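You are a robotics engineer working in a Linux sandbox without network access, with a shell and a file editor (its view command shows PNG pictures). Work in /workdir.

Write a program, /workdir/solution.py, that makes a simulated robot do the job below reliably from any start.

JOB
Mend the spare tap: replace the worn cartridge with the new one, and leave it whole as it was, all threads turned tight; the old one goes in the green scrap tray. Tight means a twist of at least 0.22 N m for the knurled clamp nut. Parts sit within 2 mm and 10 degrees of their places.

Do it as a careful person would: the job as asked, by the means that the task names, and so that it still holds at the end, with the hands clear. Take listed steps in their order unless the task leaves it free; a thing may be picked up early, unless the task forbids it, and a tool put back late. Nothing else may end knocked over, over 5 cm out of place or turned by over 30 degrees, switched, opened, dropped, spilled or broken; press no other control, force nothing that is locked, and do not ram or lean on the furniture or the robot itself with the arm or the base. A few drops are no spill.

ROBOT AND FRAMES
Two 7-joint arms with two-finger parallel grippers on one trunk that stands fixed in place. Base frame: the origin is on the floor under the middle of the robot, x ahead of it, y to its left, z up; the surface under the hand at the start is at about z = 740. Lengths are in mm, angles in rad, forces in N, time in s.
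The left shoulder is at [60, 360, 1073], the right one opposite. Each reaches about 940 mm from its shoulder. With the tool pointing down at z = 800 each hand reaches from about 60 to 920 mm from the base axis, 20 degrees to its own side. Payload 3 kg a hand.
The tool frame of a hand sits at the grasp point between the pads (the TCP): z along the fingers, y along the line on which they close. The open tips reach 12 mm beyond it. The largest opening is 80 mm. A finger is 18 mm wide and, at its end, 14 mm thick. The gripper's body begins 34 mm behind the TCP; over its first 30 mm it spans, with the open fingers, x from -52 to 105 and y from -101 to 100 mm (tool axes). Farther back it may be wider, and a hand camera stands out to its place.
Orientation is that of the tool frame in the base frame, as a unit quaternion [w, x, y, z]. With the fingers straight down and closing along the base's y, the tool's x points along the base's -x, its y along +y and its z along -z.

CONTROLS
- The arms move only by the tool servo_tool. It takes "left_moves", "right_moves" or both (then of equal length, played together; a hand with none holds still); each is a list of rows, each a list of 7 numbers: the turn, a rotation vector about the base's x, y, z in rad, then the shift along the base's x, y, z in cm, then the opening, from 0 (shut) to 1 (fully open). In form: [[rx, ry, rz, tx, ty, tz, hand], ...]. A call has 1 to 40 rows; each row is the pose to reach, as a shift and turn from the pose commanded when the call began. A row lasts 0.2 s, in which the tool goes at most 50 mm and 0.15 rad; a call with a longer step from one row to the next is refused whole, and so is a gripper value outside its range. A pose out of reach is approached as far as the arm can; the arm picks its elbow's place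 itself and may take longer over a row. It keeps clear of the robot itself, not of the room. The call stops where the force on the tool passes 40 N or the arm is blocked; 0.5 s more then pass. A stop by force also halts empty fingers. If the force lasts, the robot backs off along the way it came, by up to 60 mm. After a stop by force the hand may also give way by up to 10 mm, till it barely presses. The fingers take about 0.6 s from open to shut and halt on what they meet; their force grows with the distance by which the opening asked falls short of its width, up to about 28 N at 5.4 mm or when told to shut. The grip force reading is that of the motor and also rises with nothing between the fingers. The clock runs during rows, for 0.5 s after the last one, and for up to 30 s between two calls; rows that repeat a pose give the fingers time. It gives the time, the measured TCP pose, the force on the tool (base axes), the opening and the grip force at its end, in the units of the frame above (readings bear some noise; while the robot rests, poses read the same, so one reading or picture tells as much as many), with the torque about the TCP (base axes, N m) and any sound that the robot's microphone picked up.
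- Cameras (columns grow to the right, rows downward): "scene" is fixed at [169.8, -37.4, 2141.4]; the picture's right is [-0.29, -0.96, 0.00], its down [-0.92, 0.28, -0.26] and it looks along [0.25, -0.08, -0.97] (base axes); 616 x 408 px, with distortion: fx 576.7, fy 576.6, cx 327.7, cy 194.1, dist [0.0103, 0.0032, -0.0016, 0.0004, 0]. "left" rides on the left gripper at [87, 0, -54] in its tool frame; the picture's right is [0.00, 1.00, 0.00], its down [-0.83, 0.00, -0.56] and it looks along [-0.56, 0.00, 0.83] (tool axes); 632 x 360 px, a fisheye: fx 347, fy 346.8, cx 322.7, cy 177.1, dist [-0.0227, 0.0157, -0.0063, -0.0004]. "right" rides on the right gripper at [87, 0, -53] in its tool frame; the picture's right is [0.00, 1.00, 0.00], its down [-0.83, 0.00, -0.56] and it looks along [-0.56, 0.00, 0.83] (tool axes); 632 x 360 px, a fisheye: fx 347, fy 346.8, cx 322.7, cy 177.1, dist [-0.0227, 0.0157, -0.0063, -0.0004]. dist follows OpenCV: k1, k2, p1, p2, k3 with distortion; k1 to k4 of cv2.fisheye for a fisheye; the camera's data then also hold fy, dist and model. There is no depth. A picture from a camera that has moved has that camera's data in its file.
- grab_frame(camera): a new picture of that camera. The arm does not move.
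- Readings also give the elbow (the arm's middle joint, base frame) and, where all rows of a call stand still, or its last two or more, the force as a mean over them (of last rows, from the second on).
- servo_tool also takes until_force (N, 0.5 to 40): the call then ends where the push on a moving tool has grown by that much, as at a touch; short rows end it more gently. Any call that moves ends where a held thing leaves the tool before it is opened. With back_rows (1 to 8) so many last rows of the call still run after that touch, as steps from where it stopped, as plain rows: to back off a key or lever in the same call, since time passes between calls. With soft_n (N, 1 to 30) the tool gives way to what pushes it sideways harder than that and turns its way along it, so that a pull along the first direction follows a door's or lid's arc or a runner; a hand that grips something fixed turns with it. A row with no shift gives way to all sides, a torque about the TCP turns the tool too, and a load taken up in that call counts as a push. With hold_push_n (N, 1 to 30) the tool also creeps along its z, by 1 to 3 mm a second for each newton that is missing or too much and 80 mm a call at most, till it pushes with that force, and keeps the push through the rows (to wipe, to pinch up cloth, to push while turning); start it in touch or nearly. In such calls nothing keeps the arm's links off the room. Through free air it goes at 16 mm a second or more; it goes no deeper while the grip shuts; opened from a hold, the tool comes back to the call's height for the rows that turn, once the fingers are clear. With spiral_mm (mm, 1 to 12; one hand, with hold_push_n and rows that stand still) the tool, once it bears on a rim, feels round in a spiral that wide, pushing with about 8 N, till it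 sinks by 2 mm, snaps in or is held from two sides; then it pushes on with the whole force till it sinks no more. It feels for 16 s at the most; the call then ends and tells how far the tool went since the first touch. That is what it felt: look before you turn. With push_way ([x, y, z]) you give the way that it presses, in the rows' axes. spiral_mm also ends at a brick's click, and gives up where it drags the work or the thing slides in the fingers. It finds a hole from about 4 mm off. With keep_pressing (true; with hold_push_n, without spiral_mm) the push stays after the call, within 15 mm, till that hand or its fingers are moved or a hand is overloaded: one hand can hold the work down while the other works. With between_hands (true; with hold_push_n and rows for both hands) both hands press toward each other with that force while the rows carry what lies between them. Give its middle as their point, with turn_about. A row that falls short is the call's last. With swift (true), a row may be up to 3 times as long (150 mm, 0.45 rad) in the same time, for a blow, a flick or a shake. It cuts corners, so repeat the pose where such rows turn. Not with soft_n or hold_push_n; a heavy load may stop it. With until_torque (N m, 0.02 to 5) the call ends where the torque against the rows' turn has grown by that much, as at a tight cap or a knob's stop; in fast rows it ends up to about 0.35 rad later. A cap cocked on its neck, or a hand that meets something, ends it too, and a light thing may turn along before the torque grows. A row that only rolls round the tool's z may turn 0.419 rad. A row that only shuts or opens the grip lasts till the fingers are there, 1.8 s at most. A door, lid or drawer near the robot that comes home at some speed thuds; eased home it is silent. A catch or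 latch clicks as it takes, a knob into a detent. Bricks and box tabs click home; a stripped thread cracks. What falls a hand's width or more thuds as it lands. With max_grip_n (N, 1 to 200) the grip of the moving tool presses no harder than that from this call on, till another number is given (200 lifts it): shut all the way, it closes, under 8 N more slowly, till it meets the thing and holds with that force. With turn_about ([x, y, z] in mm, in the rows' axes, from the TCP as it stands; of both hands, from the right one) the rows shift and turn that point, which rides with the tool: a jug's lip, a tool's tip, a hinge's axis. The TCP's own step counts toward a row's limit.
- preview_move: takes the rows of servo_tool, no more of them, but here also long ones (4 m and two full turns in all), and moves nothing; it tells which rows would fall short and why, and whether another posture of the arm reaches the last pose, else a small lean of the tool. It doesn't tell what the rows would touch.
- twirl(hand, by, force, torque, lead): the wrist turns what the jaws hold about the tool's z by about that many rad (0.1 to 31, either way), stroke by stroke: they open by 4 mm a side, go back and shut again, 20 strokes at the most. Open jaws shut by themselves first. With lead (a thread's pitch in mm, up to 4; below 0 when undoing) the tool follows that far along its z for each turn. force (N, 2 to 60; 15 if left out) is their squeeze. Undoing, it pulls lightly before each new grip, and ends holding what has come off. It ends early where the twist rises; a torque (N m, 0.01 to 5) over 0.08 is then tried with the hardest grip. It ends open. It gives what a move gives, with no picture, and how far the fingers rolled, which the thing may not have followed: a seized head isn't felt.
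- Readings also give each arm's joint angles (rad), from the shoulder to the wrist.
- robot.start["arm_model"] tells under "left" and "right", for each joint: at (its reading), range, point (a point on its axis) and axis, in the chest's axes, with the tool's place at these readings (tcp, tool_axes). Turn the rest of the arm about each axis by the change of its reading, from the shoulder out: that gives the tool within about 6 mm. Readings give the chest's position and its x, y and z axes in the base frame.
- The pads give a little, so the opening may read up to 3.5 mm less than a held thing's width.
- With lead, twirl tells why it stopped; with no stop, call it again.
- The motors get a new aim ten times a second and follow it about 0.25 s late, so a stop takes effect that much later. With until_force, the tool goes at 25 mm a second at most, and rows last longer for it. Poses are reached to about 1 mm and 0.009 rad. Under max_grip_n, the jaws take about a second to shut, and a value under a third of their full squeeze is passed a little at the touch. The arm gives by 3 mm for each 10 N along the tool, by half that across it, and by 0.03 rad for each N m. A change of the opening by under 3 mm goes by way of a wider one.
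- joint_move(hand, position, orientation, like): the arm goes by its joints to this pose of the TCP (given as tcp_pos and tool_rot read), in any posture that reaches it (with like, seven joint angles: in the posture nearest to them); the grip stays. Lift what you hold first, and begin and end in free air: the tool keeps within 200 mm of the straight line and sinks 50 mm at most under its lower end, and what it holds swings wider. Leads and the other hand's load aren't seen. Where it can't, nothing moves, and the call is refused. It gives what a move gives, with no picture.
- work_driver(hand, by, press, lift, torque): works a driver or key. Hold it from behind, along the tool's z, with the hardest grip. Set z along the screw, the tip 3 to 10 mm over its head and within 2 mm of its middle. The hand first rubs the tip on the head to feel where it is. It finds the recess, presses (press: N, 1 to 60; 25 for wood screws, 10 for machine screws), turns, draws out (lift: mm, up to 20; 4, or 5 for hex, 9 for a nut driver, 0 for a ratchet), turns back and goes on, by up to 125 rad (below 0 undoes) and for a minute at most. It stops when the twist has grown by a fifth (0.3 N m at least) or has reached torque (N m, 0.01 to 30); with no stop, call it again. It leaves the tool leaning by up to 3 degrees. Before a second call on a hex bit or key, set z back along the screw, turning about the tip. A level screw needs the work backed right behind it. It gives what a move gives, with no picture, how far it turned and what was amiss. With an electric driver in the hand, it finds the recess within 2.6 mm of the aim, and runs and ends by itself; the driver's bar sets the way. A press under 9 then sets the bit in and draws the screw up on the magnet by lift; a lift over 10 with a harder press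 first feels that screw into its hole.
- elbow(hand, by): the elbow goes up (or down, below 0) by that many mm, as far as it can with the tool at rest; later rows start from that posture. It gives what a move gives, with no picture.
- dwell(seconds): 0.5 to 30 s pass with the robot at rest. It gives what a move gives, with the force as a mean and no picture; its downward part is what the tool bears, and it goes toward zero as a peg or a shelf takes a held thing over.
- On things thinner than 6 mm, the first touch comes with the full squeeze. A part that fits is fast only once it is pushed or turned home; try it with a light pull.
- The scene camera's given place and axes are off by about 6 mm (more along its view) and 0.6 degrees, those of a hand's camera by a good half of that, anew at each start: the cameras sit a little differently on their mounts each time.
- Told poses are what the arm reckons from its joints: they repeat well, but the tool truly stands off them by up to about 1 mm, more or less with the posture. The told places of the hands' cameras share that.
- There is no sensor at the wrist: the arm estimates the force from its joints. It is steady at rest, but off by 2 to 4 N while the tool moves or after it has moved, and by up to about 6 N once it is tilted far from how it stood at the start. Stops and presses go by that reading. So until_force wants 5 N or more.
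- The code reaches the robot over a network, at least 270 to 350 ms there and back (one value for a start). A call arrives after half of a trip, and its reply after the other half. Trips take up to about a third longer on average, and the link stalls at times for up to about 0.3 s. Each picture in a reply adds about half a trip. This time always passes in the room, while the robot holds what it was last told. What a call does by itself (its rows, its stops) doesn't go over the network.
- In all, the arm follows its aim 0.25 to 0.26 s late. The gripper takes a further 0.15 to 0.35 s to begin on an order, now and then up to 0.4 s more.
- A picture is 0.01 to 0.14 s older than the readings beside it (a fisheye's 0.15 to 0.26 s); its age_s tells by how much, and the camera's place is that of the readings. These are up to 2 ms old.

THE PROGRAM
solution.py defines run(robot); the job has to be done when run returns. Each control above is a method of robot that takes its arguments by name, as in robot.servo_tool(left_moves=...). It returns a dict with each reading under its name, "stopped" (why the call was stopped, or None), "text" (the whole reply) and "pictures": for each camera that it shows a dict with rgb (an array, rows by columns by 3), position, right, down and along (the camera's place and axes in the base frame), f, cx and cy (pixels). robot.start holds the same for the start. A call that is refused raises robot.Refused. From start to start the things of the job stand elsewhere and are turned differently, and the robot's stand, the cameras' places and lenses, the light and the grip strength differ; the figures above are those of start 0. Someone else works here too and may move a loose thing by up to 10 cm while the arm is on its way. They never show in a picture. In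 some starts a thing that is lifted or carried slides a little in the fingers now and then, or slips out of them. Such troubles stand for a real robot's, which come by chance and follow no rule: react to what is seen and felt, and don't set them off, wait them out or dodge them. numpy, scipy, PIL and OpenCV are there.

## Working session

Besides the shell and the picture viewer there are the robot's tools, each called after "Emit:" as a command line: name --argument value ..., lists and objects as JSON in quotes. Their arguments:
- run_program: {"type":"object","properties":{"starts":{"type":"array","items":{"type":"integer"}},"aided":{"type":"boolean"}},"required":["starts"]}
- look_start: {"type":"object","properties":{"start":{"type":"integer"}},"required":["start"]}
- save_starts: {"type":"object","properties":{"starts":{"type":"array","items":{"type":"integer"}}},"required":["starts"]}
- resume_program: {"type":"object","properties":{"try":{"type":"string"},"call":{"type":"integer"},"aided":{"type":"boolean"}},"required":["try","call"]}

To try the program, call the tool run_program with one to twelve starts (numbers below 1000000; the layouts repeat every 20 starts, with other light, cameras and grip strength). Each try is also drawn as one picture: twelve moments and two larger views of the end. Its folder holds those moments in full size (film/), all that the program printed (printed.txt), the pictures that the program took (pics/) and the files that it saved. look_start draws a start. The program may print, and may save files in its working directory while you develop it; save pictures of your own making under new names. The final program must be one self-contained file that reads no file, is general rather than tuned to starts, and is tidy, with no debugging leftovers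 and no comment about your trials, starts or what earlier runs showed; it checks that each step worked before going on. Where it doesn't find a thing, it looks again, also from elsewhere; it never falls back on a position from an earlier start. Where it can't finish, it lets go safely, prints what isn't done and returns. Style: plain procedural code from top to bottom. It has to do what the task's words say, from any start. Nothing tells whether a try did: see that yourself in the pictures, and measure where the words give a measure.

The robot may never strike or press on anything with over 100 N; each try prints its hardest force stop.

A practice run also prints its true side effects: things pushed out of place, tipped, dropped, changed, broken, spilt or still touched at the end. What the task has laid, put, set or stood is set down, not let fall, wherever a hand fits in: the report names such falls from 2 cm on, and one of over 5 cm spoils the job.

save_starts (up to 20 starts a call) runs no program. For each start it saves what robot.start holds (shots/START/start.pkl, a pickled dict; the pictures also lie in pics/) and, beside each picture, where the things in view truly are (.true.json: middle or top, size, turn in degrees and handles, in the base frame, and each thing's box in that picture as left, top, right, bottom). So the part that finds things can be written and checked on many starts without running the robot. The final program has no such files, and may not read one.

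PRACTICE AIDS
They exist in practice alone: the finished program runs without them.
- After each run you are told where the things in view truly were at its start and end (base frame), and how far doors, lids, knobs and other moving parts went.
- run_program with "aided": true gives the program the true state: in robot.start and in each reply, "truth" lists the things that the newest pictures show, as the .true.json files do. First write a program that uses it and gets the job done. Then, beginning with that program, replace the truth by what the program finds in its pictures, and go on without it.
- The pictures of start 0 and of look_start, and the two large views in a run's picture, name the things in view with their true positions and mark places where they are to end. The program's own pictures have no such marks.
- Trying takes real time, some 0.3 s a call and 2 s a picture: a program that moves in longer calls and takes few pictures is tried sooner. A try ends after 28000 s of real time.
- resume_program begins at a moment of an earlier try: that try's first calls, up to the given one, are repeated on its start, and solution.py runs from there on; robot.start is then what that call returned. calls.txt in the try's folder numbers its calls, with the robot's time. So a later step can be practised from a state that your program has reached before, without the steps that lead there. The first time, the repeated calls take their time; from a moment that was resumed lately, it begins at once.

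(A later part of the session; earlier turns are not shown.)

```bash
cd /workdir; cat src/70_job.py
```

```text
# ---------------------------------------------------------------- looking

SURE, CLEAR = 0.33, 0.47
STEM_TOP = TABLE + 167.6
PITCH = 1.5
THREAD = 3 * PITCH
CAMERA = np.array([87.0, 0.0, -53.0])


def view_of(spot, yaw, length):
    """The hand pose from which the camera looks at a spot from that far."""
    hand = hand_pose((0, 0, 0), yaw)
    return shifted(hand, spot - apply(hand, CAMERA + length * np.array([-0.56, 0, 0.83])))


def near_tap(point, reach):
    return "body" in state["at"] and np.linalg.norm(point[:2] - state["at"]["body"][:2, 3]) < reach


def best_of(finds):
    return max(finds, key=lambda find: find[0])


def survey_bench(name):
    """Find the tap, calibrate the camera on it, and chart the bench with the tray and the new cartridge."""
    state.update(mount=np.eye(4), at={})
    shots, score = [], 0.0
    for place in ((450, -270, 1120), (480, 0, 1120), (400, -200, 1150), (520, -250, 1100)):
        if score < 0.3:
            move(hand_pose(place, 0, -15))
            shots.append(take_shot())
        if score < 0.3 and len(shots) > 1:
            learn_wood(shots)
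            score, tap = best_of(search(name, [shot], colour_seeds(name, [shot], [100], 3), "standing") for shot in shots)
    if score < 0.3:
        raise Trouble("the tap was not found")
    count = len(shots)
    for yaw, height in ((-50, 260), (20, 215), (100, 250), (165, 215)):
        move(hand_pose(tap[:3, 3] + height * UP, yaw))
        shots.append(take_shot())
    for used in (count, count + 1, count + 4):
        tap = fit(tap_shapes(), tap, shots[:used], [], STANDING, (10, 8, 6, 4, 3, 2, 1.5, 1),
                  mount_freedom=(4, 4, 6, 0.006, 0.006, 0.006))
    if min(quality(name, tap, [shot]) for shot in shots[count:]) < SURE:
        raise Setback("it was not made out from all sides")
    state["at"][name] = tap
    state["turning_place"] = tap[:2, 3] + (-50, 60)
    for other, height in (("tray", 4), ("new", 28)):
        score, T = search(other, shots[:count], colour_seeds(other, shots[:count], [height], 4), "standing")
        if score > 0.3:
            state["at"][other] = T
    map_bench(shots)
    locate("tray")
    locate("new")
    return True


def is_seated(name, T, proud):
    """Whether a part at T sits on its seat, or at most so far above it."""
    off = inverse(state["at"]["body"] @ SEAT[name]) @ T
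    return (np.hypot(*off[:2, 3]) < 2.5 and -2.5 < off[2, 3] < 1.8 + proud and tilt_of(off) < 6
            and (name != "lever" or abs(yaw_of(off)) < 10))


def close_shots(spot, lengths):
    """Two pictures of a spot from different sides."""
    covers, obstacles, shots, yaws = scene(state["held"]), obstacles_now(), [], []
    views = [dict(cost=posture_cost(hand) + length / 15, hand=hand) for yaw in range(-60, 166, 15)
             for length in lengths for hand in [view_of(spot, yaw, length)]
             if load_points(hand)[:, 2].min(initial=np.inf) > TABLE + 90]
    around = spot + lattice([-12, 12], [-12, 12], [0, 12])

    def more_cost(view):
        covered = hidden(covers, around, apply(view["hand"], CAMERA)).mean()
        return 3 * crowding(way_down(view["hand"]), 80, obstacles) + 40 * covered

    for _ in range(2):
        view = cheapest([view for view in views if all(abs(hand_yaw(view["hand"]) - yaw) > 70 for yaw in yaws)], more_cost)
        if view:
            travel(view["hand"])
            yaws.append(hand_yaw(view["hand"]))
            shots.append(take_shot())
    return shots


def examine(name, spot):
    """Look at a spot from close by, for the thing's likeliest pose around there and its quality."""
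    shots = close_shots(spot, (200, 240, 290, 350) if name in SEAT else (330, 380))
    if not shots:
        return 0.0, None
    seeds = [seed for seed in colour_seeds(name, shots, [100] if name == "body" else [12, 45], 4)
             if np.linalg.norm((seed - spot)[:2]) < 130]
    if name not in SEAT:
        return search(name, shots, [spot] + seeds, "standing")
    on_seat = fit(SHAPES[name], state["at"]["body"] @ SEAT[name], shots, scene(), ANYHOW, (4, 3, 2, 1.5, 1))
    score, T = best_of([(quality(name, on_seat, shots), on_seat), search(name, shots, [spot] + seeds, "resting")])
    if score < 0.55:
        seeds = [spot, spot + 30 * UP] if spot[2] > TABLE + 90 else [seed + 15 * UP for seed in [spot] + seeds[:1]]
        leaning_score, leaning = search(name, shots, seeds, "leaning")
        score, T = best_of([(score, T), (leaning_score - 0.04, leaning)])
    return score - 0.1 * (T is not None and on_map("to_clutter", middle_of(name, T)[None])[0] < 0), T


def likely_spots(name):
    """Spots where a missing thing may be: where it was last, on the tap, and what one overview after another shows."""
    if name in state["last_seen"]:
        last = state["last_seen"][name]
        spots = [middle_of(name, last)]
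        if name in SEAT:
            spots = [middle_of(name, state["at"]["body"] @ SEAT[name]), np.array([*spots[0][:2], floor_at(spots[0]) + 12])]
        yield from spots if near_tap(last[:3, 3], 20) else spots[::-1]
    shots = []
    for x, y, yaw in ((-20, -110, 0), (-20, 140, 0), (60, -40, 160), (50, -130, 90), (50, 60, -70), (-60, 0, 20)):
        travel(hand_pose((*state["turning_place"] + (x, y), 1100), yaw, -15))
        shots = shots[-2:] + [take_shot()]
        seeds = colour_seeds(name, shots, [100] if name == "body" else [12, 45], 5)
        finds = [search(name, shots, [seed], "resting" if name in SEAT else "standing") for seed in seeds]
        yield from [middle_of(name, T) for score, T in sorted(finds, key=lambda find: -find[0])[:2] if score > 0.22]


def locate(name):
    """See to it that a thing's place is known. The search ends at a clear find, or else takes the best one."""
    if is_known(name):
        return
    if name != "body":
        locate("body")
    if not state["held"]:
        state["opening"] = 1.0
    finds, tried = [(0.0, None)], []
    for spot in likely_spots(name):
        if all(np.linalg.norm(spot - other) > 25 for other in tried):
            tried.append(spot)
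            finds.append(examine(name, spot))
        if best_of(finds)[0] > CLEAR - 0.01 * len(tried):
            break
    score, T = best_of(finds)
    if score < SURE:
        raise Trouble(f"the {name} was not found")
    if name == "ring" and T[2, 2] < 0:
        T = T @ pose((0, 0, 9), about("x", 180))
    if name in SEAT and is_seated(name, T, THREAD * (name == "nut")):
        state["stack"].append(name)
    else:
        state["at"][name] = T


def confirm(name, shot):
    """Correct a thing's place by a picture from close by, and tell whether it is about where it was."""
    before = state["at"][name]
    fits = [fit(shapes_of(name), before @ pose(turn=about("z", yaw)), [shot], scene(name), STANDING)
            for yaw in ((0, 30, -30) if name in ("old", "new") else (0,))]
    score, T = best_of((quality(name, T, [shot]), T) for T in fits)
    if score < SURE:
        forget(name)
        locate(name)
        return False
    state["at"][name] = T
    return apart(before, T) < 6


def check_grasp(shot):
    """See how the held part sits in the fingers, and tell whether that is about as was thought."""
    name, hand, before = state["held"], state["hand"], pose_of(state["held"])
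    span = np.arange(-10, 10.1, 1.0)
    finds = [(quality(name, before, [shot]) + 0.05, before)]
    for sideways in ([0], span):
        shifts = lattice(sideways, [0], span) @ hand[:3, :3].T
        freedom = (5 if len(sideways) > 1 else 1e-3, 1e-3, 5, 1e-5, 0.2, 0.2 if name == "lever" else 1e-5)
        for pitch in (0, 12, -12, 25, -25):
            T = hand @ pose(turn=about("y", pitch)) @ state["grasp"]
            T = shifted(T, shifts[rough_match(SHAPES[name], T, shifts, [shot], []).argmax()])
            T = fit(SHAPES[name], T, [shot], [], freedom, (3, 2, 1.5, 1), hand[:3, :3])
            finds.append((quality(name, T, [shot]) - 0.004 * apart(before, T) - 0.1 * (len(sideways) > 1), T))
    score, T = best_of(finds)
    if score < SURE - 0.05 or apart(before, T) < 2:
        return True
    state["grasp"] = inverse(hand) @ T
    return apart(before, T) < 4


def check_groove(shot):
    """Dark stripes on the new cartridge mark the ends of its groove: see whether one faces the camera."""
    T = pose_of("new")
    camera = apply(inverse(T), camera_of(shot)[:3, 3])
    facing = 90 * round(np.degrees(np.arctan2(camera[1], camera[0])) / 90)
    angles = np.radians(facing + np.arange(-36, 37, 1.5))
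    spots = np.array([[(17.2 * np.cos(angle), 17.2 * np.sin(angle), z) for angle in angles] for z in range(17, 31, 2)])
    tints = sample(shot["tints"], project(shot, apply(T, spots))).mean(0)
    blue = tints[:, 0] + tints[:, 2]
    striped = np.median(blue) - blue[14:-14].min() > 0.3
    if striped == (facing % 180 == 0):
        state["grasp"] = state["grasp"] @ pose(turn=about("z", 90))


# ---------------------------------------------------------------- handling parts

STROKE = (-55.0, 145.0)
ENTRY = {"old": 120.0, "new": 120.0, "ring": 137.0, "nut": 120.0, "dome": 136.0, "lever": 167.6}


def touch(target, step=10.0, force=7.0):
    """Go to a hand pose, but stop at a touch; tell by how much the hand stayed short of it."""
    move(target, step, until_force=force)
    return np.linalg.norm(target[:3, 3] - state["hand"][:3, 3])


def let_go(spare=SPARE_OPENING):
    """Open the fingers and draw them back."""
    state["held"] = None
    set_fingers(state["width"] + spare)
    move(backed(state["hand"], 50), 15.0)


def lift_clear():
    """Lift the held part gently until it is free of the tap or the bench; tell whether it came."""
    lowest = load_points(state["hand"])[:, 2].min()
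    on_tap = near_tap(pose_of(state["held"])[:3, 3], 45)
    top = TABLE + 135 if state["held"] in ("old", "new") else STEM_TOP
    return touch(raised(state["hand"], max(top + 15 - lowest, 15) if on_tap else 35), 5.0, 12.0) < 5


def pick(name):
    """Take a part, off the tap or from wherever it lies."""
    locate(name)
    for _ in range(5):
        seated, before = name in state["stack"], pose_of(name)
        plan = plan_grasp(name, before, 0) or not seated and plan_grasp(name, before, 3)
        if not plan:
            raise Trouble("there is no room to grip it")
        opening = min(80.0, plan["width"] + SPARE_OPENING)
        state["opening"] = opening / 80
        travel(backed(plan["hand"], 45))
        if confirm("body" if seated else name, take_shot()):
            break
    else:
        raise Setback("it does not stay in one place")
    T = pose_of(name)
    hand = T @ inverse(before) @ plan["hand"]
    if seated and name == "nut":
        roll_to(STROKE[0])
        hand = hand_pose(hand[:3, 3], STROKE[0])
    blocked = touch(hand) > 4
    if not blocked:
        set_fingers(0)
    if blocked or not -4.5 < state["width"] - plan["width"] < 2:
        set_fingers(opening)
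        move(backed(hand, 45), 15.0)
        forget(name)
        raise mishap(hand, "the fingers did not get hold of it")
    grasp = inverse(hand) @ T
    grasp[[0, 2], 3] += (inverse(state["hand"]) @ hand)[[0, 2], 3]
    if seated and name == "nut":
        unscrew(opening)
    forget(name)
    state.update(held=name, grasp=grasp, fitting=plan["rank"] == 0)
    if not lift_clear():
        forget(name)
        let_go()
        raise Setback("it sticks")
    shot = take_shot()
    check_grasp(shot)
    if name == "new" and state["fitting"]:
        check_groove(shot)


def unscrew(opening):
    """Turn the gripped nut stroke by stroke until a light pull lifts it off its thread."""
    rise = PITCH * (STROKE[1] - STROKE[0]) / 360
    bottom = state["hand"][:3, 3]
    for stroke in range(1, 15):
        roll_to(STROKE[1], rise)
        top = bottom + min(stroke * rise, THREAD) * UP
        if stroke * rise > THREAD and touch(hand_pose(top + 7 * UP, STROKE[1]), 2.0) < 1.5:
            return
        set_fingers(opening)
        roll_to(STROKE[0])
        move(hand_pose(top, STROKE[0]))
        set_fingers(0)
    let_go()
    raise Trouble("it does not come off its thread")


def set_down(name, spots):
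    """Set the held part down on one of the spots."""
    plan = plan_rest(name, spots)
    if not plan:
        raise Trouble("there is no room to set it down")
    travel(raised(plan["hand"], 35))
    shot = take_shot()
    if not check_grasp(shot):
        raise Setback("it slid in the fingers")
    if floor_at(plan["settled"][:3, 3]) > TABLE and not confirm("tray", shot):
        raise Setback("the tray was moved")
    if touch(raised(plan["hand"], 8), force=6.0) < 2:
        touch(raised(plan["hand"], 0 if plan["fall"] else -6), 2.0, 5.0)
    if state["hand"][2, 3] - plan["hand"][2, 3] > 18:
        move(raised(state["hand"], 60), 15.0)
        raise mishap(plan["hand"], "something is in the way")
    state["at"][name] = plan["settled"]
    let_go(SPARE_OPENING if hand_lean(state["hand"]) < 10 else 8)
    confirm(name, take_shot())


def plan_seat(name):
    """The hand pose at which the held part is home, or the nut on top of its thread."""
    seats = [dict(cost=posture_cost(hand), hand=hand) for hand in seat_hands(name, state["grasp"])]
    if not seats:
        raise Setback("it is askew in the fingers")
    seat = cheapest(seats, lambda option: min(crowding([option["hand"]], 80, []), RANK))
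    return raised(seat["hand"], THREAD * (name == "nut"))


def put_on(name):
    """Slide the held part onto its seat, let go, and see that it sits there."""
    bottom = SEAT[name][2, 3] + THREAD * (name == "nut")
    top = 135 if name == "new" else STEM_TOP - TABLE
    travel(raised(plan_seat(name), top + 15 - bottom))
    shot = take_shot()
    if not check_grasp(shot):
        raise Setback("it slid in the fingers")
    if not confirm("body", shot):
        raise Setback("the tap was moved")
    seat = plan_seat(name)
    travel(raised(seat, top + 10 - bottom))
    if touch(raised(seat, ENTRY[name] + 4 - bottom), force=6.0) < 2:
        touch(raised(seat, -5), 2.0, 6.0)
    short, before = state["hand"][2, 3] - seat[2, 3], np.inf
    while 1.5 < short < before - 1:
        servo([row()] * 5, hold_push_n=8, spiral_mm=4, push_way=[0, 0, -1])
        short, before = state["hand"][2, 3] - seat[2, 3], short
    if short > 2.5:
        state["fitting"] = False
        lift_clear()
        raise Setback(f"it stays {short:.0f} mm short of its seat")
    state["stack"].append(name)
    let_go()
    check_seat(name, THREAD * (name == "nut"))


def check_seat(name, proud):
    """See that the part on top of the tap sits there, at most so far above its seat."""
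    shot = take_shot()
    confirm("body", shot)
    seat = pose_of(name)
    forget(name)
    T = fit(SHAPES[name], raised(seat, proud), [shot], scene(), (0.1, 0.1, 5, 0.01, 0.02, 0.05 if name == "lever" else 1e-5))
    if quality(name, T, [shot]) < SURE or not is_seated(name, T, proud):
        raise Setback("it does not sit right")
    state["stack"].append(name)


def screw_stroke(place, degrees):
    """Grip the nut and turn it on. The pads slip at about 0.35 N m, which spares the thread."""
    roll_to(STROKE[1])
    if touch(hand_pose(place, STROKE[1])) > 3:
        raise Setback("the fingers do not get round it")
    set_fingers(0, force=28)
    roll_to(STROKE[1] - degrees, -PITCH * degrees / 360 - 0.8)
    set_fingers(GRIPS["nut"][0][2] + SPARE_OPENING)


def tighten():
    """Run the nut down its thread and turn it tight; tell whether the twist rose as it should."""
    _, along, width, back = GRIPS["nut"][0]
    place, degrees = apply(pose_of("nut"), (0, 0, along + back)), STROKE[1] - STROKE[0]
    state["opening"] = (width + SPARE_OPENING) / 80
    travel(hand_pose(place + 50 * UP, STROKE[1]))
    for stroke in range(5):
        screw_stroke(place + (THREAD - stroke * PITCH * degrees / 360) * UP, degrees)
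    roll_to(STROKE[1])
    stopped = ""
    for _ in range(4):
        stopped = stopped or take_in(state["robot"].twirl(hand="right", by=3.0, force=28, torque=0.28, lead=PITCH))
    screw_stroke(place, 60)
    move(raised(state["hand"], 50), 15.0)
    check_seat("nut", 0.0)
    return "twist" in stopped


# ---------------------------------------------------------------- the job

def stands_on_bench(name):
    T = state["at"][name]
    return tilt_of(T) < 8 and T[2, 3] < TABLE + 8


def lies_in_tray(name):
    middle = middle_of(name, inverse(state["at"]["tray"]) @ state["at"][name])
    return np.abs(middle[:2]).max() < 48 and middle[2] < 38


def take_off(name):
    locate("body")
    locate(name)
    if name in state["at"] and stands_on_bench(name):
        return True
    if state["held"] != name:
        pick(name)
    set_down(name, free_spots(name))
    return False


def scrap(name):
    for needed in ("body", name, "tray"):
        locate(needed)
    if name in state["at"] and lies_in_tray(name):
        return True
    if state["held"] != name:
        pick(name)
    set_down(name, [(0.0, state["at"]["tray"][:3, 3] + 4 * UP)] if state["fitting"] else free_spots(name))
    return False


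def put_back(name):
    locate("body")
    locate(name)
    if name in state["stack"]:
        return name != "nut" or tighten()
    if state["held"] != name:
        pick(name)
    if state["fitting"] and seat_hands(name, state["grasp"]):
        put_on(name)
    else:
        set_down(name, free_spots(name))
    return False


def check_tray(name):
    """Look once more whether the worn cartridge is in the tray."""
    if name in state["at"] and "tray" in state["at"]:
        shots = close_shots(middle_of(name, state["at"][name]), (200, 240, 290))
        if all(quality(name, state["at"][name], [shot]) < SURE - 0.05 for shot in shots):
            forget("tray")
            forget(name)
    return scrap(name)


def persist(step, name):
    """Work at a step until it tells that it is done."""
    for _ in range(14):
        try:
            if step(name):
                return
        except Setback as setback:
            print(f"{name}: {setback}")
    raise Trouble("it did not work in many tries")


def empty_hand(name):
    if state["held"]:
        locate("body")
        set_down(name, free_spots(name))
    return True


def withdraw():
    """Set down what is still held, and lift the open hand clear."""
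    try:
        persist(empty_hand, state["held"])
    except Trouble:
        print(f"There is no place for the {state['held']}; it is lowered where it is.")
        state["held"] = None
        touch(raised(state["hand"], TABLE + 12 - state["hand"][2, 3]), force=6.0)
    set_fingers(min(80.0, state["width"] + SPARE_OPENING))
    move(raised(state["hand"], max(0.0, 1080 - state["hand"][2, 3])))


STEPS = [(survey_bench, "body", "find the tap, the tray and the new cartridge"),
         (take_off, "lever", "take off the lever"),
         (take_off, "dome", "take off the dome"),
         (take_off, "nut", "unscrew the clamp nut"),
         (take_off, "ring", "take off the thrust ring"),
         (scrap, "old", "put the worn cartridge in the tray"),
         (put_back, "new", "put in the new cartridge"),
         (put_back, "ring", "put back the thrust ring"),
         (put_back, "nut", "screw the clamp nut tight"),
         (put_back, "dome", "put back the dome"),
         (put_back, "lever", "put back the lever"),
         (check_tray, "old", "see that the worn cartridge is still in the tray")]


def run(robot):
    state.update(robot=robot, mount=np.eye(4), at={}, last_seen={}, mishaps=[], held=None, opening=1.0,
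                 stack=["old", "ring", "nut", "dome", "lever"])
    take_in(robot.start)
    park_left_arm()
    for number, (step, name, words) in enumerate(STEPS):
        try:
            persist(step, name)
        except (Trouble, robot.Refused) as trouble:
            print(f"Could not {words}: {trouble}.")
            print("Not done:", "; ".join(words for _, _, words in STEPS[number:]))
            break
    else:
        print("The tap is mended.")
    withdraw()
```

```bash
cd /workdir; cat src/30_vision.py src/40_search.py
```

```text
# ---------------------------------------------------------------- pictures

EDGE = 0.05
STANDING = (30, 30, 1e-3, 1e-5, 1e-5, 0.3)
ANYHOW = (10, 10, 10, 0.2, 0.2, 0.2)


def make_shot(picture, hand, width):
    """A picture with what the fits need of it: its camera, its colours and its edges."""
    image = cv2.GaussianBlur(np.log(picture["rgb"].astype(np.float32) + 20), (0, 0), 0.8)
    axes = np.array([picture["right"], picture["down"], picture["along"]], float).T
    dx, dy = (cv2.Scharr(image, cv2.CV_32F, *order, scale=1 / 32) for order in ((1, 0), (0, 1)))
    red, green, blue = np.log(np.maximum(np.exp(image) - 16, 4)).transpose(2, 0, 1)
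    return dict(camera=pose(picture["position"], Rotation.from_matrix(axes).as_matrix()),
                focal=np.array([picture["f"], picture["fy"]]), centre=np.array([picture["cx"], picture["cy"]]),
                dist=np.array(picture["dist"], float), fingers=finger_shapes(hand, width),
                tints=np.dstack([green, red - green, blue - green]),
                edges=np.dstack([(dx * dx - dy * dy).sum(2), (2 * dx * dy).sum(2)]))


def camera_of(shot):
    return shot["camera"] @ state["mount"]


def project(shot, points):
    """Pixels of points in a fisheye picture."""
    local = apply(inverse(camera_of(shot)), points)
    radius = np.hypot(local[..., 0], local[..., 1]) + 1e-9
    angle = np.minimum(np.arctan2(radius, local[..., 2]), 1.3)
    bent = angle * np.polyval([*shot["dist"][::-1], 1], angle * angle)
    return local[..., :2] * (bent / radius)[..., None] * shot["focal"] + shot["centre"]


def in_picture(shot, pixels, margin=3):
    size = np.array(shot["tints"].shape[1::-1])
    return np.all((pixels > margin) & (pixels < size - 1 - margin), axis=-1)


def sample(image, pixels):
    rows, columns = pixels[..., 1].ravel(), pixels[..., 0].ravel()
    layers = [ndimage.map_coordinates(layer, [rows, columns], order=1, mode="nearest")
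              for layer in np.atleast_3d(image).transpose(2, 0, 1)]
    return np.stack(layers, axis=-1).reshape(*pixels.shape[:-1], *image.shape[2:])


def seen_lines(shapes, shot, others, spacing_px=4.0):
    """The shapes' visible line points, their pixels and the lines' normals in the picture."""
    eye = camera_of(shot)[:3, 3]
    spacing = spacing_px * np.linalg.norm(shapes[0]["at"][:3, 3] - eye) / shot["focal"][0]
    points, ways = outline(shapes, eye, others + shot["fingers"], spacing)
    pixels = project(shot, points)
    normals = unit(project(shot, points + 0.1 * ways) - pixels)[:, ::-1] * [1, -1]
    keep = in_picture(shot, pixels)
    return points[keep], pixels[keep], normals[keep]


def edge_profiles(shot, pixels, normals, offsets):
    """How strongly the picture changes across each line, at these offsets from it."""
    along = normals[:, ::-1] * [1, -1]
    spots = pixels[:, None] + offsets[None, :, None] * normals[:, None]
    edges = sum(sample(shot["edges"], spots + side * along[:, None]) for side in (-1.5, 0, 1.5)) / 3
    doubled = np.c_[normals[:, 0] ** 2 - normals[:, 1] ** 2, 2 * normals[:, 0] * normals[:, 1]]
    across = np.einsum("ijk,ik->ij", edges, doubled)
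    return np.sqrt(np.maximum(2 * across - np.linalg.norm(edges, axis=2), 0))


def nearest_edges(shot, pixels, normals, reach):
    """For each line point, the offset of the likeliest edge near it and how clear that edge is."""
    offsets = np.arange(-2.5 * reach - 1, 2.5 * reach + 1.1, 0.5)
    strength = ndimage.gaussian_filter1d(edge_profiles(shot, pixels, normals, offsets), 1.0, axis=1)
    before, middle, after = strength[:, :-2], strength[:, 1:-1], strength[:, 2:]
    clear = np.where((middle >= before) & (middle > after), middle ** 2 / (middle ** 2 + EDGE ** 2), 0)
    best = np.argmax(clear * np.exp(-0.5 * (offsets[1:-1] / reach) ** 2), axis=1)
    pick = np.arange(len(pixels)), best
    bend = np.minimum(before[pick] - 2 * middle[pick] + after[pick], -1e-9)
    return offsets[1:-1][best] + np.clip(0.25 * (before[pick] - after[pick]) / bend, -0.5, 0.5), clear[pick]


def support(shapes, shots, others):
    """The share of the shapes' lines that the pictures bear out, and the number of points tried."""
    total, count = 0.0, 0
    for shot in shots:
        points, pixels, normals = seen_lines(shapes, shot, others)
        if len(points):
            offset, clear = nearest_edges(shot, pixels, normals, 1.0)
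            total += np.sum(np.sqrt(clear) * np.exp(-0.5 * (offset / 0.9) ** 2))
            count += len(points)
    return total / (count + 5), count


def likeness(tints, colour):
    low, high = np.array(COLOURS[colour]) + state["wood"]
    beyond = np.maximum(np.maximum(low - tints, tints - high), 0) / (0.15, 0.04, 0.04)
    return np.exp(-0.5 * (beyond ** 2).sum(-1))


def colour_match(name, T, shots, others):
    """The share of a thing's visible spots that have its colour; a half if none can be seen."""
    colour, spots = SPOTS[name]
    spots = apply(T, spots)
    matches = [[0.5, 0.5]]
    for shot in shots:
        pixels = project(shot, spots)
        covers = placed(SHAPES[name], T) + others + shot["fingers"]
        seen = in_picture(shot, pixels) & ~hidden(covers, spots, camera_of(shot)[:3, 3])
        matches.append(likeness(sample(shot["tints"], pixels[seen]), colour))
    return np.concatenate(matches).mean()


def fit(shapes, T, shots, others, freedom, reaches=(6, 4, 2.5, 1.5, 1), axes=np.eye(3), mount_freedom=(1e-5,) * 6):
    """Move the shapes from the pose T until their lines lie on the edges in the pictures.

    freedom is how far they may be off: shifts along and turns about the axes. With
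    mount_freedom, the camera's seat on the hand is corrected as well.
    """
    stiffness = 1 / np.r_[freedom, mount_freedom] ** 2
    moved = np.zeros(12)
    for reach in reaches:
        slopes, gaps, weights = [], [], []
        for shot in shots:
            points, pixels, normals = seen_lines(placed(shapes, T), shot, others)
            if len(points):
                offset, clear = nearest_edges(shot, pixels, normals, reach)
                slope = np.stack([((project(shot, points + 0.01 * axis) - pixels) * normals).sum(1) * 100
                                  for axis in np.eye(3)], axis=1)
                camera = camera_of(shot)
                slopes.append(np.c_[slope @ axes, np.cross(points - T[:3, 3], slope) @ axes, -slope @ camera[:3, :3],
                                    -np.cross(points - camera[:3, 3], slope) @ camera[:3, :3]])
                gaps.append(offset)
                weights.append(clear)
        if not slopes:
            break
        slopes, gaps, weights = (np.concatenate(a) for a in (slopes, gaps, weights))
        step = np.zeros(12)
        for scale in (1.0, 0.8, 0.6, 0.5, 0.5):
            weight = weights / (1 + ((gaps - slopes @ step) / (scale * reach)) ** 2) ** 2 / reach ** 2
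            step = np.linalg.solve(slopes.T @ (slopes * weight[:, None]) + np.diag(stiffness),
                                   slopes.T @ (gaps * weight) - stiffness * moved)
        moved += step
        T = pose(T[:3, 3] + axes @ step[:3], rotation(axes @ step[3:6]) @ T[:3, :3])
        state["mount"] = state["mount"] @ pose(step[6:9], rotation(step[9:]))
    return T


# ---------------------------------------------------------------- finding things in pictures

MAP_CELL = 4.0
MAP_CORNER = np.array([150.0, -850.0])
MAP_SIZE = (250, 320)


def tap_shapes():
    """The body with all that sits on it, in the body's own frame."""
    return SHAPES["body"] + [shape for name in state["stack"] for shape in placed(SHAPES[name], SEAT[name])]


def shapes_of(name):
    return tap_shapes() if name == "body" else SHAPES[name]


def pose_of(name):
    if name == state["held"]:
        return state["hand"] @ state["grasp"]
    if name in state["stack"]:
        return state["at"]["body"] @ SEAT[name]
    return state["at"][name]


def middle_of(name, T):
    return apply(T, SPOTS[name][1].mean(0))


def is_known(name):
    return name in state["at"] or name in state["stack"] or name == state["held"]


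def scene(*without):
    """The shapes of all things whose places are known, but for those named."""
    names = [name for name in [*state["at"], state["held"]] if name and name not in without]
    return [shape for name in names for shape in placed(shapes_of(name), pose_of(name))]


def floor_at(point):
    """Height of what a thing would stand on there: the tap's board, the tray or the bench."""
    for name, index in (("body", 1), ("tray", 0)):
        if name in state["at"]:
            plate = SHAPES[name][index]
            local = apply(inverse(state["at"][name]), point)[:2]
            if np.all((local > plate["low"][:2]) & (local < plate["high"][:2])):
                return TABLE + plate["high"][2]
    return TABLE


def quality(name, T, shots):
    """How well the pictures show the thing at this pose, from 0 to 1."""
    others = scene(name)
    share, count = support(placed(shapes_of(name), T), shots, others)
    return share * (0.55 + 0.45 * colour_match(name, T, shots, others)) * min(1.0, count / 30)


def cover_mask(shot, shapes):
    mask = np.zeros(shot["tints"].shape[:2], np.uint8)
    for shape in shapes:
        cv2.fillConvexPoly(mask, cv2.convexHull(np.round(project(shot, skin_of([shape]))).astype(np.int32)), 1)
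    return cv2.dilate(mask, np.ones((5, 5), np.uint8)) > 0


def colour_seeds(name, shots, heights, count):
    """Places that have the thing's colour in the pictures, the likeliest first."""
    colour, spots = SPOTS[name]
    size = 0.5 * np.linalg.norm(spots - spots.mean(0), axis=1).mean()
    axes = np.arange(280, 950, 6.0), np.arange(-700, 300, 6.0), TABLE + np.array(heights, float)
    places = lattice(*axes)
    known = [shape for shape in scene(name) if "field" in shape]
    votes, views = np.zeros(len(places)), np.zeros(len(places))
    for shot in shots:
        match = likeness(shot["tints"], colour)
        match = np.where(cover_mask(shot, known), np.minimum(match, 0.2), match)
        blur = size * shot["focal"][0] / (camera_of(shot)[2, 3] - TABLE)
        blobs = cv2.GaussianBlur(match, (0, 0), blur) - 0.8 * cv2.GaussianBlur(match, (0, 0), 3 * blur)
        pixels = project(shot, places)
        seen = in_picture(shot, pixels)
        seen[seen] = sample(cover_mask(shot, shot["fingers"]).astype(np.float32), pixels[seen]) < 0.5
        votes[seen] += np.sqrt(np.maximum(sample(blobs, pixels[seen]), 0))
        views += seen
    votes /= views + 0.5
    seeds = []
    while len(seeds) < count and votes.max() > 0.08:
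        seeds.append(places[np.argmax(votes)])
        votes[np.linalg.norm(places - seeds[-1], axis=1) < 20 + 2 * size] = 0
    return seeds


def attitudes(name, kind):
    """Orientations to try: "standing", "resting" in any way that is stable, or "leaning" anyhow."""
    yaws = np.arange(0, 360, 15)
    if name == "lever":
        rolls = {"standing": [0], "resting": [0, 90, -90, 130, -130, 180], "leaning": [0, 90, -90, 180]}[kind]
        slopes = [-50, -20, 20, 50] if kind == "leaning" else [0]
        return [about("xyz", (roll, slope, yaw)) for roll in rolls for slope in slopes for yaw in yaws]
    upright = [about("z", yaw) for yaw in {"body": yaws, "tray": yaws[:6], "old": yaws[:6:2],
                                           "new": yaws[:6:2]}.get(name, [0])]
    tilts = {"standing": [], "resting": [90, 180], "leaning": [15, 30, 48, 68, 90, 112, 135, 158, 180]}[kind]
    return upright + [about("yz", (tilt, yaw)) for tilt in tilts
                      for yaw in np.linspace(0, 360, 1 + int(23 * np.sin(np.radians(tilt))), endpoint=False)]


def edge_maps(shot):
    """For eight directions, how near each pixel is to an edge that runs that way."""
    if "maps" not in shot:
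        doubled = np.arange(8) * np.pi / 4
        across = shot["edges"] @ np.array([np.cos(doubled), np.sin(doubled)], np.float32)
        power = np.maximum(3 * across - 2 * np.linalg.norm(shot["edges"], axis=2, keepdims=True), 0)
        maps = ndimage.gaussian_filter(np.sqrt(power / (power + EDGE ** 2)), (1, 1, 0))
        maps = ndimage.maximum_filter(maps, (3, 3, 1))
        shot["maps"] = maps - 0.5 * maps.mean(2, keepdims=True)
    return shot["maps"]


def rough_match(shapes, T, shifts, shots, others):
    """How well the lines meet edges when the shapes are moved from T by each of the shifts."""
    total, count = np.zeros(len(shifts)), 8
    for shot in shots:
        points, pixels, normals = seen_lines(placed(shapes, T), shot, others, 7.0)
        if len(points):
            maps = edge_maps(shot)
            way = np.round(np.arctan2(normals[:, 1], normals[:, 0]) / np.pi * 8).astype(int) % 8
            slide = project(shot, points.mean(0) + shifts) - project(shot, points.mean(0))
            spots = np.clip(np.round(pixels + slide[:, None]).astype(int), 0, np.array(maps.shape[1::-1]) - 1)
            total += maps[spots[..., 1], spots[..., 0], way].sum(1)
            count += len(points)
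    return total / count


def search(name, shots, seeds, kind):
    """The best pose of a thing near any of the seeds, and its quality."""
    shapes, others = shapes_of(name), scene(name)
    skin, middle = skin_of(shapes), SPOTS[name][1].mean(0)
    span = np.arange(-18, 19, 3.0 if kind == "leaning" else 2.0)
    shifts = lattice(span, span, span if kind == "leaning" else [0])
    guesses = []
    for seed in seeds:
        for turn in attitudes(name, kind):
            T = pose(seed - turn @ middle, turn)
            if kind != "leaning":
                T[2, 3] = (TABLE if name in ("body", "tray") else floor_at(seed)) - (skin @ turn[2]).min()
            scores = rough_match(shapes, T, shifts, shots, others if kind == "leaning" else [])
            guesses.append((scores.max(), shifted(T, shifts[scores.argmax()])))
    guesses.sort(key=lambda guess: -guess[0] * (1 + colour_match(name, guess[1], shots[:1], [])))
    best = (0.0, None)
    for _, T in guesses[:3 if kind == "standing" else 10]:
        T = fit(shapes, T, shots, others, STANDING if kind == "standing" else ANYHOW, (4, 3, 2, 1.5, 1))
        depth = max(TABLE - apply(T, skin)[:, 2].min(), -distance(others, apply(T, skin)).min() if others else 0)
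        score = quality(name, T, shots) - 0.03 * max(0.0, depth - 3)
        if score > best[0]:
            best = (score, T)
    return best


def learn_wood(shots):
    """The bench's colour under this light: the commonest strong tint in reach of the hand."""
    places = lattice(np.arange(400, 760, 6.0), np.arange(-400, 100, 6.0), [TABLE])
    tints = np.concatenate([sample(shot["tints"], pixels[in_picture(shot, pixels)])
                            for shot in shots for pixels in [project(shot, places)]])
    state["wood"] = np.median(tints[tints[:, 2] < np.percentile(tints[:, 2], 70)], axis=0)


def map_bench(shots):
    """Chart where the bench is bare, and where something tall (the leaflet, a wall) bounds it."""
    cells = lattice(*(np.arange(n) for n in MAP_SIZE)) * MAP_CELL + MAP_CORNER
    places = np.c_[cells, np.full(len(cells), TABLE)]
    wood, views, shaded = (np.zeros(len(places)) for _ in range(3))
    for shot in shots:
        pixels = project(shot, places)
        inside = in_picture(shot, pixels) & (sample(cover_mask(shot, shot["fingers"]) * 1.0, pixels) < 0.5)
        covered = sample(cover_mask(shot, scene()) * 1.0, pixels) > 0.5
        wood += (inside & ~covered) * likeness(sample(shot["tints"], pixels), "wood")
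        views += inside & ~covered
        shaded += inside & covered
    under_spout = np.linalg.norm(cells - apply(state["at"]["body"], (0, -140, 0))[:2], axis=1) < 90
    bare = np.where(views > 0, wood > 0.55 * views, shaded > 0) | (distance(scene(), places) < 10) | under_spout
    bare = ndimage.binary_opening(ndimage.median_filter(bare.reshape(MAP_SIZE), 3), iterations=3)
    tap_row, tap_column = np.round((state["at"]["body"][:2, 3] - MAP_CORNER) / MAP_CELL).astype(int)
    patches = ndimage.label(bare)[0]
    bare = patches == patches[tap_row, tap_column]
    bench = ndimage.binary_fill_holes(ndimage.binary_closing(np.pad(bare, 12), iterations=10))[12:-12, 12:-12]
    tall = ~bench
    tall[:tap_row - 15] = tall[tap_row - 15]
    for key, blocked in (("to_clutter", bench & ~bare), ("to_edge", ~bench & ~tall), ("to_tall", tall)):
        outside, inside = ndimage.distance_transform_edt(~blocked), ndimage.distance_transform_edt(blocked)
        state[key] = np.where(blocked, 0.5 - inside, outside - 0.5) * MAP_CELL


def on_map(key, points):
    return sample(state[key], ((points[..., :2] - MAP_CORNER) / MAP_CELL)[..., ::-1])
```

```bash
cd /workdir; cat dev/build.sh dev/hook.py dev/c5.py dev/brief.sh dev/t.py dev/worlds.py
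```

```text
#!/bin/bash
cd /workdir; cat src/*.py "$@" > solution.py; python3 -m py_compile solution.py && wc -l solution.py

# ================= dev hooks
import pickle,time,traceback
LOG=[]
def log(*a): LOG.append(' '.join(str(x) for x in a))
np.set_printoptions(precision=1,suppress=True,linewidth=200)
NAMES=dict(lever='spare tap lever',dome='brass dome',nut='knurled clamp nut',ring='thrust ring',old='worn cartridge',new='new cartridge',tray='green scrap tray',body='spare tap body',leaflet='tap leaflet')
KN={};N=[];TAG=[''];CALLS=[0]
HALF=dict(old=39,new=39,ring=4.5,nut=13,dome=21.5,lever=12,tray=14,leaflet=0)
def true_pose(k,t):
    c=np.array(t['centre'],float)
    if k=='body':
        R=about('z',t['yaw']+90); return pose([*(c-R@[0,-38,0])[:2],740],R)
    if k=='lever':
        R=about('z',t['yaw']+90)@about('y',-t['tilt']); return pose(c-R@[-33.5,0,12],R)
    R=about('z',t['yaw'])@about('y',t['tilt']); return pose(c-R@[0,0,HALF[k]],R)
def upd(r):
    for t in r.get('truth',[]):
        for k,n in NAMES.items():
            if t['name']==n and 'centre' in t: KN[k]=t
def TP(k): return true_pose(k,KN[k])
def st(k): t=KN.get(k); return 'TRUE %s(c=%s yaw %d tilt %d)'%(k,t['centre'],t['yaw'],t['tilt']) if t else ''
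def cen(k,T): return apply(T,{'body':(0,-38,68),'lever':(-33.5,0,12)}.get(k,(0,0,HALF.get(k,0))))
def desc(T): return '%s yaw %.1f tilt %.1f'%(T[:3,3],yaw_of(T),tilt_of(T))
def cdesc(k,T): return 'c=%s yaw %.1f tilt %.1f'%(cen(k,T),yaw_of(T),tilt_of(T)) if T is not None else 'None'
_take_in=take_in
def take_in(r):
    upd(r); state['reply']=r; s=r.get('stopped')
    try: return _take_in(r)
    finally:
        H=state['hand']
        log('     t=%.0f %s y%.0f t%.0f F%s Tz%.2f w%.1f q%s el=%d %s'%(r['clock'],H[:3,3],hand_yaw(H),180-tilt_of(H),r['right_force'],r['right_torque'][2],r['right_grip_width'],np.array(r['right_joint angles']),r['right_elbow'][1],'STOP '+s.replace('the force on the tool changed by as much as was asked','TOUCH').replace(' (right hand)','').split('; the comm')[0][:110] if s else ''),r.get('sound') or '')
def take_shot():
    r=state['robot'].grab_frame(camera='right'); upd(r); L=state['reply']
    N.append(dict(tag=TAG[0],held=state.get('held'),truth=dict(KN),tcp=L['right_tcp_pos'],rot=L['right_tool_rot'],width=L['right_grip_width'],pic=r['pictures']['right'],
      state=pickle.loads(pickle.dumps({k:v for k,v in state.items() if k not in('robot','reply','to_clutter','to_edge','to_tall')}))))
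    if 'to_tall' in state: MAPS.update({k:state[k] for k in('to_clutter','to_edge','to_tall')})
    log('     shot',len(N)-1)
    return make_shot(r['pictures']['right'],state['hand'],state['width'])
MAPS={};DEPTH=[0]
QS=[]
_quality=quality
def quality(name,T,shots):
    q=_quality(name,T,shots); QS.append((q,name,T)); return q
def traced(fn):
    def f(*a,**k):
        name=next((x for x in a if isinstance(x,str)),state.get('held') or '')
        if fn.__name__ in('pick','set_down','put_on','tighten','unscrew','locate_far'): TAG[0]=fn.__name__+' '+name; log('#',TAG[0])
        n=len(QS); t=time.process_time()
        DEPTH[0]+=fn.__name__=='plan_rest'
        try: r=fn(*a,**k); DEPTH[0]-=fn.__name__=='plan_rest'
        except (Setback,Trouble) as e: log('  !!',fn.__name__,name,e); raise
        dt=time.process_time()-t
        if fn.__name__ in('confirm','check_grasp','check_seat','examine','search') and QS[n:]:
            mine=[x for x in QS[n:] if x[1]==name][:3 if fn.__name__=='confirm' else None]
            q,_,T=max(mine,key=lambda x:x[0]) if fn.__name__ not in('examine','search') else (r[0],0,r[1])
            log('  ',fn.__name__,name,a[-1] if fn.__name__=='search' else '%.2f'%r[0] if fn.__name__=='examine' else r,'q=%.2f'%q,cdesc(name,T),'| grasp '+desc(inverse(state['hand'])@T)+' was '+desc(state['grasp']) if fn.__name__=='check_grasp' else '',st(name),'%.1fs'%dt if dt>1 else '')
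        if fn.__name__ in('plan_grasp','plan_rest') and (fn.__name__=='plan_rest' or not DEPTH[0]):
            log('  ',fn.__name__,name,r and 'cost %.1f hand %s y%.0f lean %.0f fall %.1f'%(r['cost'],r['hand'][:3,3],hand_yaw(r['hand']),hand_lean(r['hand']),r.get('fall',0)),'%.1fs'%dt)
        return r
    return f
for _n in ('pick','set_down','put_on','tighten','unscrew','confirm','check_grasp','check_seat','examine','search','plan_grasp','plan_rest','locate','check_groove'): globals()[_n]=traced(globals()[_n])
CHECK={};RESUME=None;DROP=None;DROPS={}
def snap(): return pickle.dumps({k:v for k,v in state.items() if k not in('robot','reply','to_clutter','to_edge','to_tall')})
def dump(): pickle.dump(N,open('data.pkl','wb')); pickle.dump(MAPS,open('maps.pkl','wb')); pickle.dump(CHECK,open('check.pkl','wb')); open('log.txt','w').write('\n'.join(LOG)+'\n')
class Proxy:
    def __init__(s,r): s.r=r; s.start=r.start; s.Refused=r.Refused
    def __getattr__(s,k):
        def f(**a):
            CALLS[0]+=1
            if CALLS[0]>LIMIT[0]: raise RuntimeError('call limit')
            return getattr(s.r,k)(**a)
        return f
LIMIT=[900]
_persist=persist
def persist(step,name):
    def one(name):
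        i=[k for k,x in enumerate(ALLSTEPS) if x[0] is step and x[1]==name]
        if i: CHECK[CALLS[0]]=(i[0],snap(),pickle.dumps(DROPS)); log('@',CALLS[0],step.__name__,name)
        return step(name)
    return _persist(one,name)
ALLSTEPS=list(STEPS)
_move=move
def move(target,step=40.0,**o):
    name=state['held']
    if name and DROPS.get(name) and step==30.0 and np.linalg.norm(target[:2,3]-state['hand'][:2,3])>60 and DROPS[name].pop(0):
        way=between(state['hand'],target,step); k=int(RNG.integers(1,len(way)))
        rows=[row_to(h) for h in way[:k+3]]
        rows+=[list(rows[-1]) for _ in range(2)]
        for r in rows[k:]: r[6]=1.0
        log('  ** DROP',name,'at',way[k][:3,3])
        _take_in(state['robot'].servo_tool(right_moves=rows)); set_fingers(0)
    return _move(target,step,**o)
_run=run
def run(robot):
    global STEPS,RNG
    robot=Proxy(robot)
    RNG=np.random.default_rng(int(abs(robot.start['right_tcp_pos'][0]*10+robot.start['right_tcp_pos'][1]*1000)))
    if DROP:
        for k in DROP: DROPS[k]=[1] if k in('old','new') else [[1],[0,1]][int(RNG.integers(2))]
    try:
        if RESUME:
            d='/workdir/runs/%s/'%RESUME[0]; i,st_,dr=pickle.load(open(d+'check.pkl','rb'))[RESUME[1]]
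            CALLS[0]=RESUME[1]; LIMIT[0]+=RESUME[1]; MAPS.update(pickle.load(open(d+'maps.pkl','rb'))); MAPS.update({k:np.where(v<0,0.5-ndimage.distance_transform_edt(v<0),ndimage.distance_transform_edt(v>=0)-0.5)*MAP_CELL for k,v in MAPS.items()}); state.update(MAPS); state.update(pickle.loads(st_)); state['robot']=robot
            if not DROP: DROPS.update(pickle.loads(dr))
            take_in(robot.start)
            for step,name,words in STEPS[i:RESUME[2] if len(RESUME)>2 else None]: persist(step,name)
            print('done'); withdraw()
        else: _run(robot)
    except Exception: log(traceback.format_exc()); print(traceback.format_exc()[-300:])
    finally: dump()
DROP=['lever','dome','nut','ring','old','new']
#!/bin/bash
# brief.sh RUN : the notable lines of a log
grep -v "shot " /workdir/runs/$1/log.txt | awk '/^     t=/ { if ($0 ~ /STOP/ && $0 !~ /TOUCH|it sank|twist at/ || $0 ~ /crack/) {sub(/F\[.*STOP/,"STOP"); sub(/stopped in row/,"row"); print}; next } /^@/ {at=$2; next} /^   search/ {next} /check_grasp.* True/ {next} /confirm.* True|check_seat/ { if (match($0,/q=0\.[0-3][0-5]/)) print; next } /plan_/ { if ($0 !~ /cost [0-9]?[0-9]\.[0-9] /) print; next} /^#/ {next} /!!|\*\*/ {print $0 " (@" at ")"; next} {sub(/\| grasp.*TRUE/,"TRUE"); print}' | sed 's/  */ /g; s/\.0//g' | cut -c1-${2:-170}
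import pickle,glob,time,sys,json
import numpy as np
np.set_printoptions(precision=2,suppress=True,linewidth=180)
for f in sorted(glob.glob('/workdir/src/*.py')): exec(compile(open(f).read(),f,'exec'))
state['mount']=np.eye(4)
def q2R(q): return Rotation.from_quat([q[1],q[2],q[3],q[0]]).as_matrix()
def loadN(run):
    N=pickle.load(open(glob.glob('/workdir/runs/'+run+'/data.pkl')[0],'rb'))
    for n in N:
        n['shot']=make_shot(n['pic'],pose(n['tcp'],q2R(n['rot'])),n['width']); n['shot']['rgb']=n['pic']['rgb']
    return N
def draw(shot,shapes,others=[],z=3,size=(210,240),centre=None,sp=4):
    P,px,nn=seen_lines(shapes,shot,others,sp)
    rgb=shot['rgb']
    im=cv2.resize(rgb[:,:,::-1],None,fx=z,fy=z,interpolation=cv2.INTER_CUBIC)
    for p in px: cv2.circle(im,tuple(np.round(((p+.5)*z-.5)*8).astype(int)),8,(255,255,0),-1,cv2.LINE_AA,3)
    c=(project(shot,np.array(centre,float)) if centre is not None else (px.min(0)+px.max(0))/2 if len(px) else np.array([316,180]))
    x0=int(np.clip(c[0]-size[0]/2,0,632-size[0])); y0=int(np.clip(c[1]-size[1]/2,0,360-size[1]))
    return im[int(y0*z):int(y0*z)+int(size[1]*z),int(x0*z):int(x0*z)+int(size[0]*z)][::-1,::-1].copy()
def sheet(ims,cols,out='/workdir/dev/a.png'):
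    ims=list(ims)
    while len(ims)%cols: ims.append(ims[0]*0)
    cv2.imwrite(out,np.vstack([np.hstack(ims[i:i+cols]) for i in range(0,len(ims),cols)]))
def stack(names): 
    out=list(SHAPES['body'])
    for k in names: out+=placed(SHAPES[k],SEAT[k])
    return out
def desc(T): return '%s yaw %.1f tilt %.1f'%(T[:3,3],yaw_of(T),tilt_of(T))
def mdesc(): M=state['mount']; return 'mount %s %s'%(M[:3,3],np.degrees(Rotation.from_matrix(M[:3,:3]).as_rotvec()))
HALF=dict(old=39,new=39,ring=4.5,nut=13,dome=21.5,lever=12,tray=14,leaflet=0)
def true_pose(k,t):
    c=np.array(t['centre'],float)
    if k=='body':
        R=about('z',t['yaw']+90); return pose([*(c-R@[0,-38,0])[:2],740],R)
    if k=='lever':
        R=about('z',t['yaw']+90)@about('y',-t['tilt']); return pose(c-R@[-33.5,0,12],R)
    R=about('z',t['yaw'])@about('y',t['tilt']); return pose(c-R@[0,0,HALF[k]],R)
def world(n): return {k:true_pose(k,t) for k,t in n['truth'].items() if k!='leaflet'}
def restore(run,i,N=None):
    N=N or loadN(run); state.update(pickle.load(open('/workdir/runs/'+run+'/maps.pkl','rb'))); state.update(pickle.loads(pickle.dumps(N[i]['state']))); resign(); return N
def resign():
    for k in ('to_clutter','to_edge','to_tall'):
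        b=state[k]<0; state[k]=np.where(b,0.5-ndimage.distance_transform_edt(b),ndimage.distance_transform_edt(~b)-0.5)*MAP_CELL
def mapim():
    im=np.dstack([(state['to_tall']<0)*255,(state['to_edge']>0)*120,(state['to_clutter']<0)*255]).astype(np.uint8)
    for p in skin_of(scene()): im[tuple(np.round((p[:2]-MAP_CORNER)/4).astype(int))]=255
    return cv2.resize(im[::-1,::-1],None,fx=2,fy=2,interpolation=cv2.INTER_NEAREST)
# builds dev/worlds.pkl: for each saved layout the state after each nominal step
exec(open('/workdir/dev/t.py').read())
import copy
def in_reach(h): return True
out={}
for r in sys.argv[2:]:
    N=loadN(r); W=world(N[5]); sh=[n['shot'] for n in N[:6]]
    state.update(mount=np.eye(4),at={},stack=['old','ring','nut','dome','lever'],held=None,last_seen={},mishaps=[])
    learn_wood(sh[:2]); T=W['body']
    for k in (2,3,6): T=fit(tap_shapes(),T,sh[:k],[],STANDING,(10,8,6,4,3,2,1.5,1),mount_freedom=(4,4,6,.006,.006,.006))
    state['at']={'body':T,'tray':W['tray'],'new':W['new']}; map_bench(sh); line='%s tap %s'%(r[4:],T[:2,3].round())
    cases=[];t=time.time()
    def snap(k,a,b): cases.append((k,a,b,copy.deepcopy({x:state[x] for x in('at','stack')})))
    for k in ('lever','dome','nut','ring','old'):
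        P=pose_of(k); g=plan_grasp(k,P,0)
        forget(k); state.update(held=k,grasp=inverse(g['hand'])@P,width=g['width'],hand=g['hand'])
        p=plan_rest(k,free_spots(k) if k!='old' else [(0,W['tray'][:3,3]+4*UP)]); state['held']=None; snap(k,P[:3,3],p['settled'][:3,3]); state['at'][k]=p['settled']
        line+=' %s%s'%(k[0],(p['hand'][:2,3]-T[:2,3]).round().astype(int))
    for k in ('new','ring','nut','dome','lever'):
        g=plan_grasp(k,pose_of(k),0); line+=' %s'%(g and 'y%.0f'%hand_yaw(g['hand'])); P=state['at'].pop(k); snap(k,P[:3,3],T[:3,3]); state['stack'].append(k)
    print(line,'%.0fs'%(time.time()-t))
    out[r]=dict(cases=cases,maps={k:state[k] for k in('to_clutter','to_edge','to_tall')})
pickle.dump(out,open(sys.argv[1],'wb'))
```

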